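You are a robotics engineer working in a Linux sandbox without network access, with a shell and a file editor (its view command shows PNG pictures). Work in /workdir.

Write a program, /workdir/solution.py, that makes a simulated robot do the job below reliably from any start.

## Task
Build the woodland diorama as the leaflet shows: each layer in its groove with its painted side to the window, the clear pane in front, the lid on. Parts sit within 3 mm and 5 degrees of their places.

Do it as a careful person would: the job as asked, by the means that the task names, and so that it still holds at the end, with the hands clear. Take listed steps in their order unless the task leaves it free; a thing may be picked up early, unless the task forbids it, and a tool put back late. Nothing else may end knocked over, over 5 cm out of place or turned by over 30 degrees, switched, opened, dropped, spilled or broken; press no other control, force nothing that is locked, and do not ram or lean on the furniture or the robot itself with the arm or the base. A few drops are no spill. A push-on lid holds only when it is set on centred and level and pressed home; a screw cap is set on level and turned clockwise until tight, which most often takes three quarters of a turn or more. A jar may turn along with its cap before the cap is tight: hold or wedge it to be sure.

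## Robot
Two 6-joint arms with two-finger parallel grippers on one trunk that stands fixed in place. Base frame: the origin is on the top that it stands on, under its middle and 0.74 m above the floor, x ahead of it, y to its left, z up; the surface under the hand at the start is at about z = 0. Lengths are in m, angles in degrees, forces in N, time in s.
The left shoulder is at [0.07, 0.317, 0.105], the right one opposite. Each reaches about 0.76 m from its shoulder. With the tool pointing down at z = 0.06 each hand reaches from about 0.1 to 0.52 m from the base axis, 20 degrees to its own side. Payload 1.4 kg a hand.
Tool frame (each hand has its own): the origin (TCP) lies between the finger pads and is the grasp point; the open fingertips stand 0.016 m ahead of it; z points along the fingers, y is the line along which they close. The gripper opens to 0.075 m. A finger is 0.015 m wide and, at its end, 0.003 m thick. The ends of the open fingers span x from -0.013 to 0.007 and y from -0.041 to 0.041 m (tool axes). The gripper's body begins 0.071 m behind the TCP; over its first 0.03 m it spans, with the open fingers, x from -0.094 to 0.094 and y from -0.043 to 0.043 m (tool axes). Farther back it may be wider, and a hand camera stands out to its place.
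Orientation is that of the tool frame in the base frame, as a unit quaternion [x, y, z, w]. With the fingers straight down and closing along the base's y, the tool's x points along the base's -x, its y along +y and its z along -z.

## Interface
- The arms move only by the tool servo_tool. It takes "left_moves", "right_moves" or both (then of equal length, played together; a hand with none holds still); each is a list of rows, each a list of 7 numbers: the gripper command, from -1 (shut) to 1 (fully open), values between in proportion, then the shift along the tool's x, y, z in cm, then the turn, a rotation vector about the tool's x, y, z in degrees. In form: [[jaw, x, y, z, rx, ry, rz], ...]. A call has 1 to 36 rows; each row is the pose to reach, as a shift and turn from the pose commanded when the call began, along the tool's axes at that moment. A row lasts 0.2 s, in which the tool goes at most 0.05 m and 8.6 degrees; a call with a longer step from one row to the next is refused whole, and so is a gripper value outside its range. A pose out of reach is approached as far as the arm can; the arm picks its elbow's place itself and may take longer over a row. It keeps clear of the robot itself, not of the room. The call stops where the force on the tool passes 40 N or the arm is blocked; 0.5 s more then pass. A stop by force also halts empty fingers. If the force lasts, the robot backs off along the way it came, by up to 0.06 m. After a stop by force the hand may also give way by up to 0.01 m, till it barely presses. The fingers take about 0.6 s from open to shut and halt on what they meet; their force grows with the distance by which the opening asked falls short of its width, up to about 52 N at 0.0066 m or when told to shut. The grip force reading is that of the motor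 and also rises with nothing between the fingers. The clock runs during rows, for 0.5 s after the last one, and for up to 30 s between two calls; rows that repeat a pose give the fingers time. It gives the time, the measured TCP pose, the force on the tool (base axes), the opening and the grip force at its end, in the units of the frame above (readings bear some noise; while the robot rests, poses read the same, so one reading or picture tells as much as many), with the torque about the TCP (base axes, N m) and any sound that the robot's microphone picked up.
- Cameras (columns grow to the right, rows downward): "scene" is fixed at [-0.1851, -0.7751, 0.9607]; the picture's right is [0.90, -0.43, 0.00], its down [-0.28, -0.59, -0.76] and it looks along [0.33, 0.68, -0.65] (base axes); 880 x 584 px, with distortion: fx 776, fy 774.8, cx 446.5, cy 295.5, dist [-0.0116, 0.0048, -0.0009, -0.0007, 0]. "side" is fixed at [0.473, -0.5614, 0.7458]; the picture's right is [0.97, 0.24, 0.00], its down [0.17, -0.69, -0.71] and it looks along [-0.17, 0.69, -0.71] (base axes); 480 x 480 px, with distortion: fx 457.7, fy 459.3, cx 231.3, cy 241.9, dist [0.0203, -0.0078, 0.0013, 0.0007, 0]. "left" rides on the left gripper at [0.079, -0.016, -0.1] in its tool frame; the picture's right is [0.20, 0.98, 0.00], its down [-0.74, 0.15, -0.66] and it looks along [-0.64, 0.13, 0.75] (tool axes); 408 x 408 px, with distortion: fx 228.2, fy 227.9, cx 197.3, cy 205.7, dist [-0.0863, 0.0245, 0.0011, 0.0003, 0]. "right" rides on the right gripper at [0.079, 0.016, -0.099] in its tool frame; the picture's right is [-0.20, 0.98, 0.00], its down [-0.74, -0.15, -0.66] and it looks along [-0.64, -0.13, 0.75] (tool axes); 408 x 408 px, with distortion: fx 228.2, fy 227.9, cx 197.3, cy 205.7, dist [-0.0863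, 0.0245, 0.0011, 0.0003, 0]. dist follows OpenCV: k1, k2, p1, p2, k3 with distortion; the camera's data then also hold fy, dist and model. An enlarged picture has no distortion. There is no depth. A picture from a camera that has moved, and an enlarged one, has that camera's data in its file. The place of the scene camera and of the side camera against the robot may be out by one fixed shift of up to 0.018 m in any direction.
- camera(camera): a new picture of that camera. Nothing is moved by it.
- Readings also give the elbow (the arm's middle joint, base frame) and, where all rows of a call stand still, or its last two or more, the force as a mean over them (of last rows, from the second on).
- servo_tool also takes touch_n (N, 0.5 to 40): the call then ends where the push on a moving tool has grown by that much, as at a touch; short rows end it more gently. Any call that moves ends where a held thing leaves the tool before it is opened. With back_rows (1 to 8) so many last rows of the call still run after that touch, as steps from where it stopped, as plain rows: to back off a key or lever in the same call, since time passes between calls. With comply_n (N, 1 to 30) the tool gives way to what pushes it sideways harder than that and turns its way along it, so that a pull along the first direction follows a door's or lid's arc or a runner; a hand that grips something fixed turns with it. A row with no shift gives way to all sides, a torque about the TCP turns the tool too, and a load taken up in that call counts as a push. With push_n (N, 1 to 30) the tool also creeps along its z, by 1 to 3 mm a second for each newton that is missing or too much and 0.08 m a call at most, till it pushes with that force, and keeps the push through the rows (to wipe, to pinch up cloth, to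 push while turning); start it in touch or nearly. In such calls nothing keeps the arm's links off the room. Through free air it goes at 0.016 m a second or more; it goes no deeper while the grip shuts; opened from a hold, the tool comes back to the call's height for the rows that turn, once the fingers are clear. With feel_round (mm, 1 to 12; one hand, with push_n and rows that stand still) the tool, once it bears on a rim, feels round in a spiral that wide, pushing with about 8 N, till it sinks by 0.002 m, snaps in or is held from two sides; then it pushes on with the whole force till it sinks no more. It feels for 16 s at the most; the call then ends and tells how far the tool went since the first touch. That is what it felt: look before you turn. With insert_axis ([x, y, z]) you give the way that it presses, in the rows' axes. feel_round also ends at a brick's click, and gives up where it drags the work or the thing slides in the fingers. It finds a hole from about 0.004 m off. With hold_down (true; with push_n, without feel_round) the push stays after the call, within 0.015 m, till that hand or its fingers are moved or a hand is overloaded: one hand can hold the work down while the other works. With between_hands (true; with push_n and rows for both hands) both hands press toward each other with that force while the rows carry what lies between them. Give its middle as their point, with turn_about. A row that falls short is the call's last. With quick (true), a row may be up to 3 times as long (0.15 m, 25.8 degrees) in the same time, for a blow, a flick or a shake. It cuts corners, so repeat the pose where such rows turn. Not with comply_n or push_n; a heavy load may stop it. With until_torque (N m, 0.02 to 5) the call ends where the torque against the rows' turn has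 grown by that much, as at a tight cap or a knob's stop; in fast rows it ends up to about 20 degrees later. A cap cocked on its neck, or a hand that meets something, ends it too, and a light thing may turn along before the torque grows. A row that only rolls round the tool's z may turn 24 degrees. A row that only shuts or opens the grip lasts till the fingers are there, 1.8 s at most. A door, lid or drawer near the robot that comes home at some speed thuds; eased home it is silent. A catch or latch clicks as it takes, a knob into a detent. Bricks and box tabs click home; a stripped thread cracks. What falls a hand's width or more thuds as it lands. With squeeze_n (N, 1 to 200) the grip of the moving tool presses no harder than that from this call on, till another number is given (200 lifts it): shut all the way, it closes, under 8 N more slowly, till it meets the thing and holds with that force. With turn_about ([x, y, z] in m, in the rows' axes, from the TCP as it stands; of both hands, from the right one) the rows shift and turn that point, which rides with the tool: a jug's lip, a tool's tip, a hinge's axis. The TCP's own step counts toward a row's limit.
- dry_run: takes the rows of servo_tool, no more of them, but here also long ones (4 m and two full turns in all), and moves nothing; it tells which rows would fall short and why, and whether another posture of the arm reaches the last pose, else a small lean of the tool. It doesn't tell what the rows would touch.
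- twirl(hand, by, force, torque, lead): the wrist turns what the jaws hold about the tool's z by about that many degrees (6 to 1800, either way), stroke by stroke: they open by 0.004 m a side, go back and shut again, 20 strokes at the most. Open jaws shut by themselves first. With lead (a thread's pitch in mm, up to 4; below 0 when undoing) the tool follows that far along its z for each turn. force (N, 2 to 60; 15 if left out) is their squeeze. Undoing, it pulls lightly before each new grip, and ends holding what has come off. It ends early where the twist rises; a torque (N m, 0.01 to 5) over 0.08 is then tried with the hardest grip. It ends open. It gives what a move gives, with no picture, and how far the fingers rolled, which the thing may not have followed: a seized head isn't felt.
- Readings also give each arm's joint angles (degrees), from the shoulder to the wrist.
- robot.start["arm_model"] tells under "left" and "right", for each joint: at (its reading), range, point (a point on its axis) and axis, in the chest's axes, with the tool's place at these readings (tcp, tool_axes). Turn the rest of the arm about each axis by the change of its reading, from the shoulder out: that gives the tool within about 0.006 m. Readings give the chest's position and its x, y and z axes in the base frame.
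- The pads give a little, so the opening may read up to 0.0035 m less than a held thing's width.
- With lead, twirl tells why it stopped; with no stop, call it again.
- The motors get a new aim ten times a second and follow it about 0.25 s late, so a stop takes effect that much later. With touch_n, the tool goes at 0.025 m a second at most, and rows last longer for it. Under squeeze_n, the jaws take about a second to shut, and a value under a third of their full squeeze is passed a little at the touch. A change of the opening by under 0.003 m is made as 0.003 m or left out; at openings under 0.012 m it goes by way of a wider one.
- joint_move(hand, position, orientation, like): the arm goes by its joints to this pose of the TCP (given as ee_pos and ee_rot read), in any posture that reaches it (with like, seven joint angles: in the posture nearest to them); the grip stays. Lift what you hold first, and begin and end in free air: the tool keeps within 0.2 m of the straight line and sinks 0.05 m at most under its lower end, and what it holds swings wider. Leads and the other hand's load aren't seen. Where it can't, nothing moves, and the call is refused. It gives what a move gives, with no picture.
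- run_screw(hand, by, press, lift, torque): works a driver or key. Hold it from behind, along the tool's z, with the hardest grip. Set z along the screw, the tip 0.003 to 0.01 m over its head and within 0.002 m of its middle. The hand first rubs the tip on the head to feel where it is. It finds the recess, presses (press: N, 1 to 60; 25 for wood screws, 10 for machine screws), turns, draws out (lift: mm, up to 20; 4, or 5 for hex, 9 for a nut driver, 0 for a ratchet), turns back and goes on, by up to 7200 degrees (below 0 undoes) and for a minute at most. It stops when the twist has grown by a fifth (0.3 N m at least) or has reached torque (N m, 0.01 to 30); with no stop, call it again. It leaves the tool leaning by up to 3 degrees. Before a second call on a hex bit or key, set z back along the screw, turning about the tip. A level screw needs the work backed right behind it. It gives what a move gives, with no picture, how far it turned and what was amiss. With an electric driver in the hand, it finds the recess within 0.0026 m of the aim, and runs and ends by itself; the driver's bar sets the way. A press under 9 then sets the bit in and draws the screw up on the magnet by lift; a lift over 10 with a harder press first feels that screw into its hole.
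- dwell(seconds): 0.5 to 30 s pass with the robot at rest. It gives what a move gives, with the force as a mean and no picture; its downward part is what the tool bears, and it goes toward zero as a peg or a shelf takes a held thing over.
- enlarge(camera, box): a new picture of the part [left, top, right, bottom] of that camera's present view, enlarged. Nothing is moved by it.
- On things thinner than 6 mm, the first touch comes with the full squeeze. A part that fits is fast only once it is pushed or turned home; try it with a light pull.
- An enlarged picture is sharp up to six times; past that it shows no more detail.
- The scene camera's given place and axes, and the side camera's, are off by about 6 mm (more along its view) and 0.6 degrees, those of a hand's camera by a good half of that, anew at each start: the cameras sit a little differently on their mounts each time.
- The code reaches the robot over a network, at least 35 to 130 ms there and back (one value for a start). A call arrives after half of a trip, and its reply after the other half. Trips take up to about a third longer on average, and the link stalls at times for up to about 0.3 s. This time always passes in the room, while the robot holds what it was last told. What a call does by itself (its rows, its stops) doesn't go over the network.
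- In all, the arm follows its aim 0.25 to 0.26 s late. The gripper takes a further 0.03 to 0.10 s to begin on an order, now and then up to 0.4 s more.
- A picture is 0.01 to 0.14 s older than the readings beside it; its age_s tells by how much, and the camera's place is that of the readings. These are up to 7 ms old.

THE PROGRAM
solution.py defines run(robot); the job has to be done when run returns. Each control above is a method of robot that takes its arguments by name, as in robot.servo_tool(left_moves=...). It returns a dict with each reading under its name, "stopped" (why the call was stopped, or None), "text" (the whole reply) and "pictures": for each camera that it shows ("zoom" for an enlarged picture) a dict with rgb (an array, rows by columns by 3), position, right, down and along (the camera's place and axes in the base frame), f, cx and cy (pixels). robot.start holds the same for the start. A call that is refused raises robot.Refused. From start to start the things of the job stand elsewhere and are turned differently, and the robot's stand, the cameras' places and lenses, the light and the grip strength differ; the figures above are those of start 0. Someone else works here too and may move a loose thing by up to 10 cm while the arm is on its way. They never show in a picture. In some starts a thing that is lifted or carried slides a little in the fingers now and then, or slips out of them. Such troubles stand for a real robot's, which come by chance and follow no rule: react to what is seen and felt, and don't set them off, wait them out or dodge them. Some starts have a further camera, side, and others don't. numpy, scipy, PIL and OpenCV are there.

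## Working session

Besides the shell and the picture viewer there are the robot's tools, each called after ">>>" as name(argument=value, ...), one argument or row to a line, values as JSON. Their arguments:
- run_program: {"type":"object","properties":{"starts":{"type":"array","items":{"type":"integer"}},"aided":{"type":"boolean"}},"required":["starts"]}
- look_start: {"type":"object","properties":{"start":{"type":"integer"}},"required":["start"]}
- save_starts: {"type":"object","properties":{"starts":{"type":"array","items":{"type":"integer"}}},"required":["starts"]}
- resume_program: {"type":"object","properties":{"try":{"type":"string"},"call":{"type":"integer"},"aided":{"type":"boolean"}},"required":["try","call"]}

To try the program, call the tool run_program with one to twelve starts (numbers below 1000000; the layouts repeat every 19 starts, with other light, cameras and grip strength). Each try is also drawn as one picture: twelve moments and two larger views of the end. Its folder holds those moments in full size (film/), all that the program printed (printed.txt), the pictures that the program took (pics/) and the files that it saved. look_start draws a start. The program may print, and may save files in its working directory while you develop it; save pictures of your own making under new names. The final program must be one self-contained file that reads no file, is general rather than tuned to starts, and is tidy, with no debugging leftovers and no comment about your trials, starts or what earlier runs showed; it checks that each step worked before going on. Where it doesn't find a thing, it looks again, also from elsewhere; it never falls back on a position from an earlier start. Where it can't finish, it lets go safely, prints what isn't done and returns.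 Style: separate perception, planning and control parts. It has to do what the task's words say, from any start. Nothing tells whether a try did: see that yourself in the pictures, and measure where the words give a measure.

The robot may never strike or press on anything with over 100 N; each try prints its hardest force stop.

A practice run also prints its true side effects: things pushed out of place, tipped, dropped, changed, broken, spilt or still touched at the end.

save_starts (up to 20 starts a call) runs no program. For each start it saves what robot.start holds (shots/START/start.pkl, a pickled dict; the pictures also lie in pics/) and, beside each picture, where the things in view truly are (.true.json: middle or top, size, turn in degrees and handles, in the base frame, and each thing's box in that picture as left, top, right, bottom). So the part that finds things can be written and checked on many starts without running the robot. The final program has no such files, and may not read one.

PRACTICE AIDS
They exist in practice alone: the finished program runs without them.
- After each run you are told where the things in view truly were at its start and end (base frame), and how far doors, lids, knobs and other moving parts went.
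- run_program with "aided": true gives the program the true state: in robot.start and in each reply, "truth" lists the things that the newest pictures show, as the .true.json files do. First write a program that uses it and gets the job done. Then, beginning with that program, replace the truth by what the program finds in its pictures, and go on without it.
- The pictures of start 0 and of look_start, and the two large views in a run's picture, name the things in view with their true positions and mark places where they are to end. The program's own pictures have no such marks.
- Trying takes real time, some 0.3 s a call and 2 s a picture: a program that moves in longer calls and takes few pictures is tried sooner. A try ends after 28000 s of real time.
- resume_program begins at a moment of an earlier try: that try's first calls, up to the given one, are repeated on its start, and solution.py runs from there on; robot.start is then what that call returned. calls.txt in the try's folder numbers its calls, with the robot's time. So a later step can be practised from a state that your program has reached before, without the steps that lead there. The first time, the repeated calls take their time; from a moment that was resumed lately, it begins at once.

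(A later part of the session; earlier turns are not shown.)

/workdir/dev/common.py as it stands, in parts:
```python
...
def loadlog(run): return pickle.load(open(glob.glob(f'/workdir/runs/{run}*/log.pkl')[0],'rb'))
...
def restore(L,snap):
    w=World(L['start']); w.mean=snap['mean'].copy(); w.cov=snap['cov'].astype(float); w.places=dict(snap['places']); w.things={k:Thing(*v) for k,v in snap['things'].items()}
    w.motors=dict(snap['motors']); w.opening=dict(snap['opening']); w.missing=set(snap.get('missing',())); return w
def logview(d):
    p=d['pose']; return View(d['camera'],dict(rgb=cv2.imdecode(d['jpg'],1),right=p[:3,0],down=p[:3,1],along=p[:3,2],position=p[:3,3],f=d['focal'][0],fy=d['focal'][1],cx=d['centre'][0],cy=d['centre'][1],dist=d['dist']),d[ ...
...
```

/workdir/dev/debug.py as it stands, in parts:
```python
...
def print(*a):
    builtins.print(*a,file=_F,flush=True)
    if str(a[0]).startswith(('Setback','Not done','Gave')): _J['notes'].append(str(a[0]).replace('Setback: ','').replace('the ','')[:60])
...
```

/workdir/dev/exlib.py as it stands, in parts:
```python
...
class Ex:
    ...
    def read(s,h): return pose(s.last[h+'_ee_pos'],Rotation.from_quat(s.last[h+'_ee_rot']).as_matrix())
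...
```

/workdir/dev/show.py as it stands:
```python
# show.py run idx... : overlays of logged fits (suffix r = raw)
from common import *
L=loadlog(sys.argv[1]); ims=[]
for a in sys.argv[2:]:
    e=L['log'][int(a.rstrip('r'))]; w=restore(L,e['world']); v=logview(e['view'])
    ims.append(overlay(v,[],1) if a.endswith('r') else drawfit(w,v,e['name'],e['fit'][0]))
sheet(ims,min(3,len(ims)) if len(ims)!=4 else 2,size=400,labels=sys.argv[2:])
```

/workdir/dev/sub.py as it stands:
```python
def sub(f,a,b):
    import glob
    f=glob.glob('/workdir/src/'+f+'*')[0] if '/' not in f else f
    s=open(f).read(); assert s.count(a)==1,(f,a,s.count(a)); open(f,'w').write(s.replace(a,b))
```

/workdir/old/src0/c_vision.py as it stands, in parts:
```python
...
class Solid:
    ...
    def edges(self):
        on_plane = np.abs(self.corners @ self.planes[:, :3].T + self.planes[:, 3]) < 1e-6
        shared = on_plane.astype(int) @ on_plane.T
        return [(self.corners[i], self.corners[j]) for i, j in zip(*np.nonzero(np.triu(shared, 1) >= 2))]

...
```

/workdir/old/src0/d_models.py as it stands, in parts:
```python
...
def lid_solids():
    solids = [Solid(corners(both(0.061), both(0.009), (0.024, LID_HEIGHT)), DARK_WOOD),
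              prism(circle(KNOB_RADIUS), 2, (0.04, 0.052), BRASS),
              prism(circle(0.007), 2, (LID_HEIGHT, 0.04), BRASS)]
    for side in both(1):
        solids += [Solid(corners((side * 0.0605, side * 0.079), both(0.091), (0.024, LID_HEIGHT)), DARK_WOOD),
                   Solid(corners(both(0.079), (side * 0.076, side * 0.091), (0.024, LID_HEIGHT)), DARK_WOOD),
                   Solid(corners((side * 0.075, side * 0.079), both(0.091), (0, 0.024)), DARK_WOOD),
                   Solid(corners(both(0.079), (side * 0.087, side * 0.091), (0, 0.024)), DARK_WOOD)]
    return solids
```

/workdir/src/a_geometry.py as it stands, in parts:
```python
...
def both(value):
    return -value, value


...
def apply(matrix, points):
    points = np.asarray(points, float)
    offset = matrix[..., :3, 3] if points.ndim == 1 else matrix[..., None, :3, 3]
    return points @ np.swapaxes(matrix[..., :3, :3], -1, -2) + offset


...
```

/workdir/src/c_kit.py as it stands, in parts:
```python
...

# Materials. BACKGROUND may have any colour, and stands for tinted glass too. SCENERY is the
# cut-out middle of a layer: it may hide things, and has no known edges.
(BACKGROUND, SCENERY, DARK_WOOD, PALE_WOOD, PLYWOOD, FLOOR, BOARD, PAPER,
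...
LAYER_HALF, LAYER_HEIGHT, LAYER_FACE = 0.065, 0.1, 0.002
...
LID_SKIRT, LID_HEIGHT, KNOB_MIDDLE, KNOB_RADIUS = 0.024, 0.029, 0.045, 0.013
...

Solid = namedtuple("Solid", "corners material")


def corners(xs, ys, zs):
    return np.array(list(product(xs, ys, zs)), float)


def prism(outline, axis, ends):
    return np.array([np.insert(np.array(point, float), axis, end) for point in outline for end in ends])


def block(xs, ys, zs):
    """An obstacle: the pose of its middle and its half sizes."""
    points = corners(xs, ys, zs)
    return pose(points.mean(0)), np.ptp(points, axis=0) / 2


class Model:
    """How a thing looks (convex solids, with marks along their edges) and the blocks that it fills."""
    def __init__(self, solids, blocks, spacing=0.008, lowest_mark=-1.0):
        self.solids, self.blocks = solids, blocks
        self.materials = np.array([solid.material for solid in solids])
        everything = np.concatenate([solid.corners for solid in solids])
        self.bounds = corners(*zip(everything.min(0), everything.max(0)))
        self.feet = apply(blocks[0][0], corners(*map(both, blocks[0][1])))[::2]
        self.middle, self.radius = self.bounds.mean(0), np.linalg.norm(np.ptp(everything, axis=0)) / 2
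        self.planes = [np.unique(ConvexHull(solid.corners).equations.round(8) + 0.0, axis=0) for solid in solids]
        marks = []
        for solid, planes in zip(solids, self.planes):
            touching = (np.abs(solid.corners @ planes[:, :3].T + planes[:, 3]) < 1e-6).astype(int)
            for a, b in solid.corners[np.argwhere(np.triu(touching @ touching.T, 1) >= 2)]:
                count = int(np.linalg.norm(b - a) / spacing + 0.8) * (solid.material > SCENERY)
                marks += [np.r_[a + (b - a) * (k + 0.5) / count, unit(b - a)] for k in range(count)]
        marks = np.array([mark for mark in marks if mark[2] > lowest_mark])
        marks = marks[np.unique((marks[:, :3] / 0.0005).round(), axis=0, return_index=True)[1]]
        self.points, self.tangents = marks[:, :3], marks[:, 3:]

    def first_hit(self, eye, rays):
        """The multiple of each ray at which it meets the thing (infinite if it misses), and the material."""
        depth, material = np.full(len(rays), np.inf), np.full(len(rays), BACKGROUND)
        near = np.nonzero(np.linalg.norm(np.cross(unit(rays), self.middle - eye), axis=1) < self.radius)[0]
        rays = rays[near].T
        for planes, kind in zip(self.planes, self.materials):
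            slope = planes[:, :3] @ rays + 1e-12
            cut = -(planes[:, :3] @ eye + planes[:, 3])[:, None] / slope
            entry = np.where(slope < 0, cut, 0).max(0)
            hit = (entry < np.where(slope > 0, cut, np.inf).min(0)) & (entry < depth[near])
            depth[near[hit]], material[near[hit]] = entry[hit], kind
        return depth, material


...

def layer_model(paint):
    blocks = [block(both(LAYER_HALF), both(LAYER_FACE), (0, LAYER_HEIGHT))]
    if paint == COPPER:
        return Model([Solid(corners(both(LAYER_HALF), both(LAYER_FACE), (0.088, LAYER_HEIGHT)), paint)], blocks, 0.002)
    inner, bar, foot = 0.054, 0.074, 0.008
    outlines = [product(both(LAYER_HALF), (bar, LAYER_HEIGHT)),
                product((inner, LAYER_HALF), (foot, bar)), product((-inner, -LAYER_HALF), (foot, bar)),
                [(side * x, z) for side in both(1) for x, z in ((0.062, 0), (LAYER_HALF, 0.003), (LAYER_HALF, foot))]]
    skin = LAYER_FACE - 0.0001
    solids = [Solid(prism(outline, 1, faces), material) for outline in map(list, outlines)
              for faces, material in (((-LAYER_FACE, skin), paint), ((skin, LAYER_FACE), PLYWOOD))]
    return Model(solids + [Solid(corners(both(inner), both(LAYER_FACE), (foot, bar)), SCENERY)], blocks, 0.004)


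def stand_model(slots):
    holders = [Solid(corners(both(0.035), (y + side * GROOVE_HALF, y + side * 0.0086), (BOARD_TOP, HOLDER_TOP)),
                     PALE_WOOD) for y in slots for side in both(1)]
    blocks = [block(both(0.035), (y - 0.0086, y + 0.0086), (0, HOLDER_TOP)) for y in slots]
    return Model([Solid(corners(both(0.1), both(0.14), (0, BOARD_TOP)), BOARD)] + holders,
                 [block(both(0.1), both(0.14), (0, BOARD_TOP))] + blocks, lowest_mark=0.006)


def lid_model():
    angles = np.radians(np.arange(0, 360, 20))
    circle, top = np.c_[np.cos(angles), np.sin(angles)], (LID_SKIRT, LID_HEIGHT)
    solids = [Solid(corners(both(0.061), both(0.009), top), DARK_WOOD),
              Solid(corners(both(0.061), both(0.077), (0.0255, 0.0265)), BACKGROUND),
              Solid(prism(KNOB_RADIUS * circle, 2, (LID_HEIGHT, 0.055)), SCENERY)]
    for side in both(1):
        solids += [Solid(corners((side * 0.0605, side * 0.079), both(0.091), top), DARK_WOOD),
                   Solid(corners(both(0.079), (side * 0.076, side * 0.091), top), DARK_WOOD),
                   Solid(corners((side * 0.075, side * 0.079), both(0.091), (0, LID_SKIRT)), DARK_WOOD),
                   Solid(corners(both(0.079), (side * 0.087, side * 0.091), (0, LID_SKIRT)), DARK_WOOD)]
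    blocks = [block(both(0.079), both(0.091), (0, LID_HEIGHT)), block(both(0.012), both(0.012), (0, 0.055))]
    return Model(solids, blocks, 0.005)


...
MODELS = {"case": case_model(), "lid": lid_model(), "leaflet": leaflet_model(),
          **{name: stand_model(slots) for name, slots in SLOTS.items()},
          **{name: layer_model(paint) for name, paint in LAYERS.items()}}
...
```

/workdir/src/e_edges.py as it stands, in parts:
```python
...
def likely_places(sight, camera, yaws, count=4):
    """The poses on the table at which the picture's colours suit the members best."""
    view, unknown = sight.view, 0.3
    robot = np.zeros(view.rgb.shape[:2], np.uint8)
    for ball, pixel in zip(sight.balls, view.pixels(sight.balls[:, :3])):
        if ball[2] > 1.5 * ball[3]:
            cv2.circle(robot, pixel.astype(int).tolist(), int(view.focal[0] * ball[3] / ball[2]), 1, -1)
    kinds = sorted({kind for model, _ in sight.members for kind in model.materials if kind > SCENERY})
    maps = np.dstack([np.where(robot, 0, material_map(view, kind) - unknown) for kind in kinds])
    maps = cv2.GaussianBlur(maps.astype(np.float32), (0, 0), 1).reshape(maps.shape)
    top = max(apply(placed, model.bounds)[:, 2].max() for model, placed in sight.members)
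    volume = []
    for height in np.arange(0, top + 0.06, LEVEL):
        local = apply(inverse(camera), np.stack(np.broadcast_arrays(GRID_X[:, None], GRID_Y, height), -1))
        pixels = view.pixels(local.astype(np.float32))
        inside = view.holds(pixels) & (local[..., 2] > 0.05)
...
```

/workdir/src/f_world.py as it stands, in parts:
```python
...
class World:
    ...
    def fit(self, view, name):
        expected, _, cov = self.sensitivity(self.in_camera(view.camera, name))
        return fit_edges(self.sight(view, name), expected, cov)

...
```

View /workdir/v/a.png

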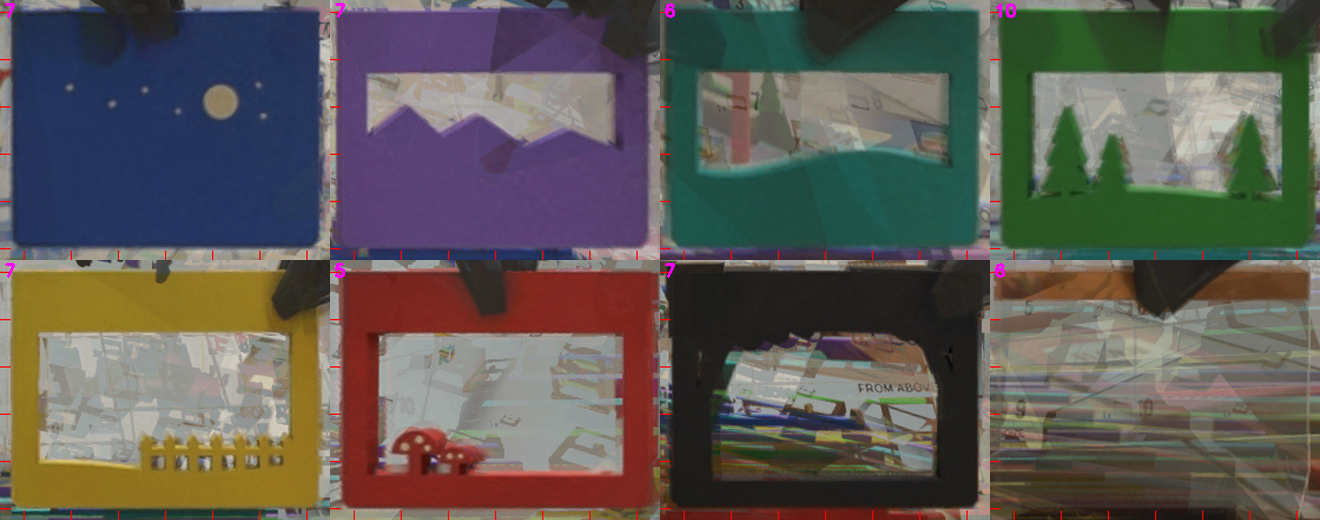

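```bash
cd /workdir/dev && export OMP_NUM_THREADS=1 OPENBLAS_NUM_THREADS=1; cp -r ../src ../old/src_v1; python3 - <<'E'
from sub import sub
sub('c_','''# Materials. BACKGROUND may have any colour, and stands for tinted glass too. SCENERY is the
# cut-out middle of a layer: it may hide things, and has no known edges.''','''# Materials. BACKGROUND may have any colour, and stands for tinted glass too. SCENERY is
# fine fretwork: it may hide things, and has no known edges.''')
sub('c_','''Solid = namedtuple("Solid", "corners material")
''','''# The lower rim of each layer's window, as x and z in mm, and the boxes (x, x, z, z) that fretwork fills.
SKYLINES = {PURPLE: [(-54, 45.5), (-37, 60), (-22, 48), (-7, 56), (14, 43), (31, 50), (54, 41.5)],
            TEAL: [(-54, 30), (-36, 30), (0, 38), (28, 39.5), (54, 34.5)],
            GREEN: [(-54, 21), (-5, 24), (54, 19)], YELLOW: [(-54, 20), (-10, 17), (54, 17)],
            RED: [(-54, 14.5), (54, 14.5)], BLACK: [(-54, 12.5), (54, 12.5)], ANY_PAINT: [(-54, 12), (54, 12)]}
FRETWORK = {GREEN: [(-50, -9, 20, 61), (28, 53, 19, 57)], YELLOW: [(-12, 54, 15, 33)], RED: [(-47, -2, 14, 36)],
            BLACK: [(-54, -38, 12, 74), (-38, 44, 64, 74), (44, 54, 12, 74)], ANY_PAINT: [(-54, 54, 12, 74)]}
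MOON, MOON_RADIUS = np.array([0.0235, 0.0615]), 0.007

# back is the material of the face toward +y, if that differs.
Solid = namedtuple("Solid", "corners material back", defaults=[None])
''')
sub('c_','''        self.materials = np.array([solid.material for solid in solids])
''','')
sub('c_','''        marks = []
        for solid, planes''','''        self.materials = [np.where(planes[:, 1] > 0.99, solid.back or solid.material, solid.material)
                          for solid, planes in zip(solids, self.planes)]
        marks = []
        for solid, planes''')
sub('c_','''        for planes, kind in zip(self.planes, self.materials):
            slope = planes[:, :3] @ rays + 1e-12
            cut = -(planes[:, :3] @ eye + planes[:, 3])[:, None] / slope
            entry = np.where(slope < 0, cut, 0).max(0)
            hit = (entry < np.where(slope > 0, cut, np.inf).min(0)) & (entry < depth[near])
            depth[near[hit]], material[near[hit]] = entry[hit], kind
''','''        for planes, kinds in zip(self.planes, self.materials) if len(near) else ():
            slope = planes[:, :3] @ rays + 1e-12
            cut = -(planes[:, :3] @ eye + planes[:, 3])[:, None] / slope
            entries = np.where(slope < 0, cut, 0)
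            entry = entries.max(0)
            hit = (entry < np.where(slope > 0, cut, np.inf).min(0)) & (entry < depth[near])
            depth[near[hit]], material[near[hit]] = entry[hit], kinds[entries[:, hit].argmax(0)]
''')
sub('c_','''def block(xs, ys, zs):''','''def circle(radius):
    angles = np.radians(np.arange(0, 360, 30))
    return radius * np.c_[np.cos(angles), np.sin(angles)]


def block(xs, ys, zs):''')
sub('c_','''    angles = np.radians(np.arange(0, 360, 20))
    circle, top = np.c_[np.cos(angles), np.sin(angles)], (LID_SKIRT, LID_HEIGHT)
''','''    top = LID_SKIRT, LID_HEIGHT
''')
sub('c_','prism(KNOB_RADIUS * circle, 2,','prism(circle(KNOB_RADIUS), 2,')
s=open('../src/c_kit.py').read()
a=s.index('def layer_model(paint):'); b=s.index('def stand_model(')
s=s[:a]+'''def layer_model(paint):
    faces, inner, bar = both(LAYER_FACE), 0.054, 0.074
    blocks = [block(both(LAYER_HALF), faces, (0, LAYER_HEIGHT))]
    if paint == COPPER:
        return Model([Solid(corners(both(LAYER_HALF), faces, (0.088, LAYER_HEIGHT)), paint)], blocks, 0.002)
    foot = 0.008 if paint in SKYLINES else LAYER_HEIGHT
    outlines = [[(side * x, z) for side in both(1) for x, z in ((0.062, 0), (LAYER_HALF, 0.003), (LAYER_HALF, foot))]]
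    if paint in SKYLINES:
        skyline = np.array(SKYLINES[paint]) / 1000
        outlines += [product(both(LAYER_HALF), (bar, LAYER_HEIGHT))]
        outlines += [product((side * inner, side * LAYER_HALF), (foot, bar)) for side in both(1)]
        outlines += [(a, b, (a[0], foot), (b[0], foot)) for a, b in zip(skyline, skyline[1:])]
        extras = [Solid(corners(box[:2], faces, box[2:]), SCENERY) for box in np.array(FRETWORK.get(paint, [])) / 1000]
    else:
        extras = [Solid(prism(MOON + circle(MOON_RADIUS), 1, (-LAYER_FACE - 0.0001, 0)), PAPER)]
    return Model([Solid(prism(outline, 1, faces), paint, PLYWOOD) for outline in outlines] + extras, blocks, 0.004)


'''+s[b:]
open('../src/c_kit.py','w').write(s)
sub('e_','for kind in model.materials if kind > SCENERY})','for kind in np.concatenate(model.materials) if kind > SCENERY})')
E
cat > t_refit.py <<'E'
from common import *
import collections,time
R=collections.defaultdict(list); t0=time.time()
for run in sys.argv[1:]:
    L=loadlog(run)
    for i,e in enumerate(L['log']):
        w=restore(L,e['world'])
        if any(isinstance(k,tuple) for k in w.things) or e['fit'][3]<25: continue
        f=w.fit(logview(e['view']),e['name']); d=np.linalg.norm(apply(f.pose,MODELS[e['name']].bounds)-apply(e['fit'][0],MODELS[e['name']].bounds),axis=1).max()*1000
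        R[e['name']].append((e['fit'][2],f.score,e['fit'][3],f.count,d))
        if d>4 or f.score<.55<e['fit'][2]: print(run,i,e['view']['camera'],e['name'],w.things[e['name']].parent,np.round(R[e['name']][-1],2))
for k,v in R.items(): print(k,len(v),np.mean(v,0).round(2),np.min(v,0).round(2)[:2])
print(time.time()-t0)
E
python3 t_refit.py 013_start102 013_start104 013_start96 013_start100
```

```text
013_start102 3 scene case None [  0.14   0.14 362.   365.    17.5 ]
013_start102 65 left blue layer case [ 0.65  0.81 66.   47.    8.94]
013_start104 0 scene case None [  0.28   0.29 402.   394.    29.69]
013_start104 2 scene case None [  0.25   0.26 652.   655.    32.95]
013_start104 71 left blue layer case [ 0.62  0.74 65.   46.    9.41]
013_start96 3 scene case None [  0.2    0.23 514.   523.    56.99]
013_start96 55 left blue layer left [ 0.84  0.75 41.   84.    5.52]
013_start96 56 right blue layer left [  0.75   0.73 241.    47.     6.45]
013_start96 58 left blue layer left [ 0.84  0.74 44.   85.    6.34]
013_start96 262 left case None [  0.6    0.53 377.   450.     0.42]
013_start96 268 left case None [  0.67   0.51 140.   214.     0.32]
013_start96 274 left case None [  0.66   0.48 100.   170.     0.39]
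013_start100 3 scene case None [  0.31   0.24 481.   289.   127.28]
013_start100 236 left case None [  0.55   0.53 157.   165.     0.03]
case 229 [  0.71   0.7  375.58 407.81   1.3 ] [0.14 0.14]
rack 31 [  0.77   0.76 339.9  525.42   0.27] [0.7  0.68]
blue layer 69 [ 0.76  0.74 73.87 75.43  0.83] [0.62 0.61]
purple layer 22 [  0.81   0.8   75.05 146.     0.82] [0.74 0.73]
board 12 [  0.71   0.71 339.92 380.58   0.08] [0.64 0.64]
teal layer 20 [  0.78   0.77  79.6  156.     0.54] [0.68 0.62]
green layer 37 [  0.8    0.8   85.24 130.49   0.71] [0.76 0.76]
yellow layer 20 [  0.79   0.8   88.35 147.2    0.43] [0.65 0.73]
red layer 25 [  0.82   0.8   78.32 143.64   0.86] [0.77 0.73]
black layer 19 [ 0.78  0.78 76.   85.68  0.25] [0.71 0.71]
clear pane 24 [  0.73   0.73 101.5  101.54   0.08] [0.59 0.6 ]
lid 26 [  0.73   0.73 159.65 159.69   0.04] [0.65 0.65]
43.05605411529541
```

```bash
cd /workdir/dev && export OMP_NUM_THREADS=1 OPENBLAS_NUM_THREADS=1; sed -n '/^seat ..blue/,/^check/p' ../runs/013_start96/debug.txt | sed 's/lag \[[^]]*\]//; s/  */ /g' | head -32; python3 show.py 013_start96 53 55 56r 58 268 274
```

```text
seat ['blue layer'] t=86.9 real=112 call=44
 call45 left rows11 strain 2.8 F [1.1, 1.1, 0.7] w 0.036 
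 call46 right rows19 strain 1.8 F [1.1, 1.1, 0.5] w 0.003 
 fit#60 left case 0.76 n503 c0.94/292 [ 0.6 -4.3 -3.8 -0.9 0.5 -0.6]
 fit#61 left blue layer 0.83 n90 c0.96/100 [ -2.9 -10.1 0.4 -1.6 -0.7 0.3]
 fit#62 right case 0.78 n119 c0.86/15 [-7.9 4.9 1.3 0.5 0.9 -0.4]
 fit#63 right blue layer 0.84 n84 c0.91/106 [-0.3 -0.4 -0.4 -0.4 0.2 0. ]
 off seat [ -2. -9.6 111.4 -2.1 -1.5 0. ] in hand [-1.8 0. 0.4 -0.2 0.4 0.1]
 call49 right rows12 strain 5.3 F [2.5, 2.5, 0.9] w 0.003 
 fit#64 left case 0.78 n468 c0.96/280 [0.1 0. 0. 0. 0.1 0.1]
 fit#65 left blue layer 0.83 n105 c0.93/89 [-1.4 -0.4 -0.4 -0.2 -0.2 0.1]
 fit#66 right case 0.75 n237 c0.84/67 [ 0.2 0.7 -0.5 0.1 0.2 0. ]
 fit#67 right blue layer 0.81 n80 c0.89/103 [ 0.4 0. -0.2 -0.1 0. 0.1]
 off seat [ 0.1 0.8 83.7 -0.6 -1. -0.3] in hand [-2.8 0. -0.1 -0.2 0.3 0.2]
 call52 right rows3 strain 3.0 F [-1.9, -0.5, -1.7] w 0.003 
 call53 right rows3 strain 3.7 F [2.8, 0.3, 0.5] w 0.003 
 settled 1.0 in 2
 call54 right rows8 strain 5.3 F [3.5, 1.9, 0.9] w 0.003 
 fit#68 left case 0.78 n455 c0.95/272 [0.1 0. 0.1 0. 0. 0. ]
 fit#69 left blue layer 0.82 n100 c0.93/97 [0.1 0.5 0.8 0. 0.1 0. ]
 fit#70 right case 0.75 n268 c0.92/76 [ 0.2 -0.3 -0.7 -0.1 0. 0. ]
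 fit#71 right blue layer 0.83 n59 c0.87/95 [ 0. -0.1 0.1 0. 0. 0. ]
 off seat [ 0.4 -0.1 68.3 -0.6 -0.3 -0.1] in hand [-2.4 -0.1 -0.2 -0.3 0.4 0.2]
 call57 right rows14 strain 4.4 F [3.9, 1.7, 0.0] w 0.003 
 call58 right rows2 strain 3.2 F [2.5, 1.2, 0.6] w 0.013 
 call59 right rows7 strain 1.7 F [-2.9, -1.3, -2.1] w 0.013 
check_seated ['blue layer'] t=110.2 real=138 call=59
```

View /workdir/v/a.png

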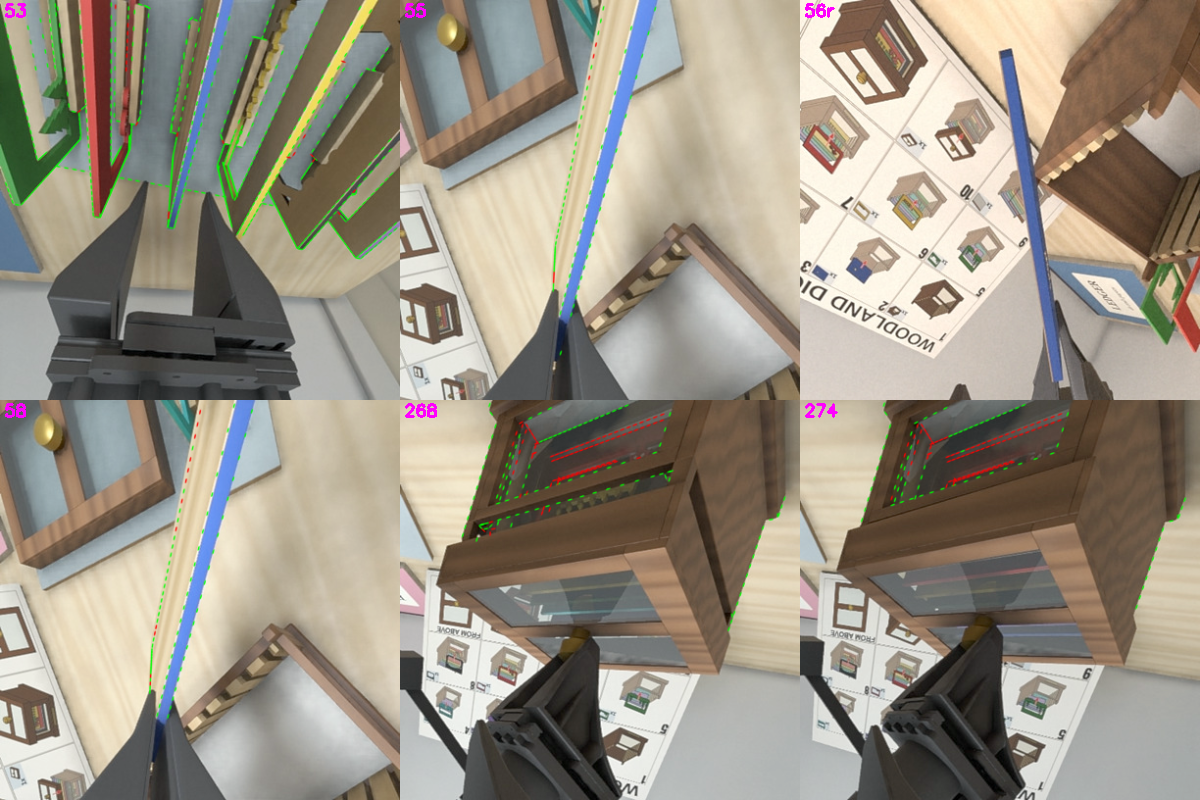

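```bash
cd /workdir && ls && wc -l src/*.py dev/*.py && cat build.sh
```

```text
build.sh
dev
old
pics
runs
shots
solution.py
src
start0
truths.txt
v
   113 src/a_geometry.py
   107 src/b_kin.py
   182 src/c_kit.py
    77 src/d_view.py
   237 src/e_edges.py
   154 src/f_world.py
   122 src/g_eyes.py
   397 src/h_plan.py
    87 src/i_arms.py
   261 src/j_job.py
    23 dev/ba0.py
    64 dev/ba1.py
    24 dev/ba2.py
    27 dev/cal0.py
    23 dev/cal1.py
    31 dev/col0.py
    42 dev/common.py
    65 dev/debug.py
    23 dev/ex1.py
    26 dev/ex2.py
    31 dev/ex3.py
     4 dev/ex4.py
    29 dev/ex5.py
     7 dev/ex6.py
    62 dev/exlib.py
    22 dev/grip1.py
    21 dev/kin0.py
    28 dev/reach.py
    31 dev/reach2.py
     7 dev/show.py
     4 dev/sub.py
    13 dev/t_balls.py
     3 dev/t_cam.py
    21 dev/t_col.py
    15 dev/t_dead.py
    34 dev/t_dry.py
    16 dev/t_dry2.py
    18 dev/t_find.py
     7 dev/t_jam.py
    18 dev/t_lag.py
    14 dev/t_leaf.py
    26 dev/t_plan.py
    13 dev/t_refit.py
    20 dev/t_tex.py
    10 dev/t_wall.py
    17 dev/t_wb.py
    19 dev/t_why.py
  2595 total
#!/bin/sh
# build.sh [debug]: concatenates src/*.py into solution.py
cd /workdir; cat src/*.py > solution.py
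if [ "$1" = debug ]; then cat dev/debug.py $2 >> solution.py; fi
python3 -c "import ast;ast.parse(open('/workdir/solution.py').read())"
```

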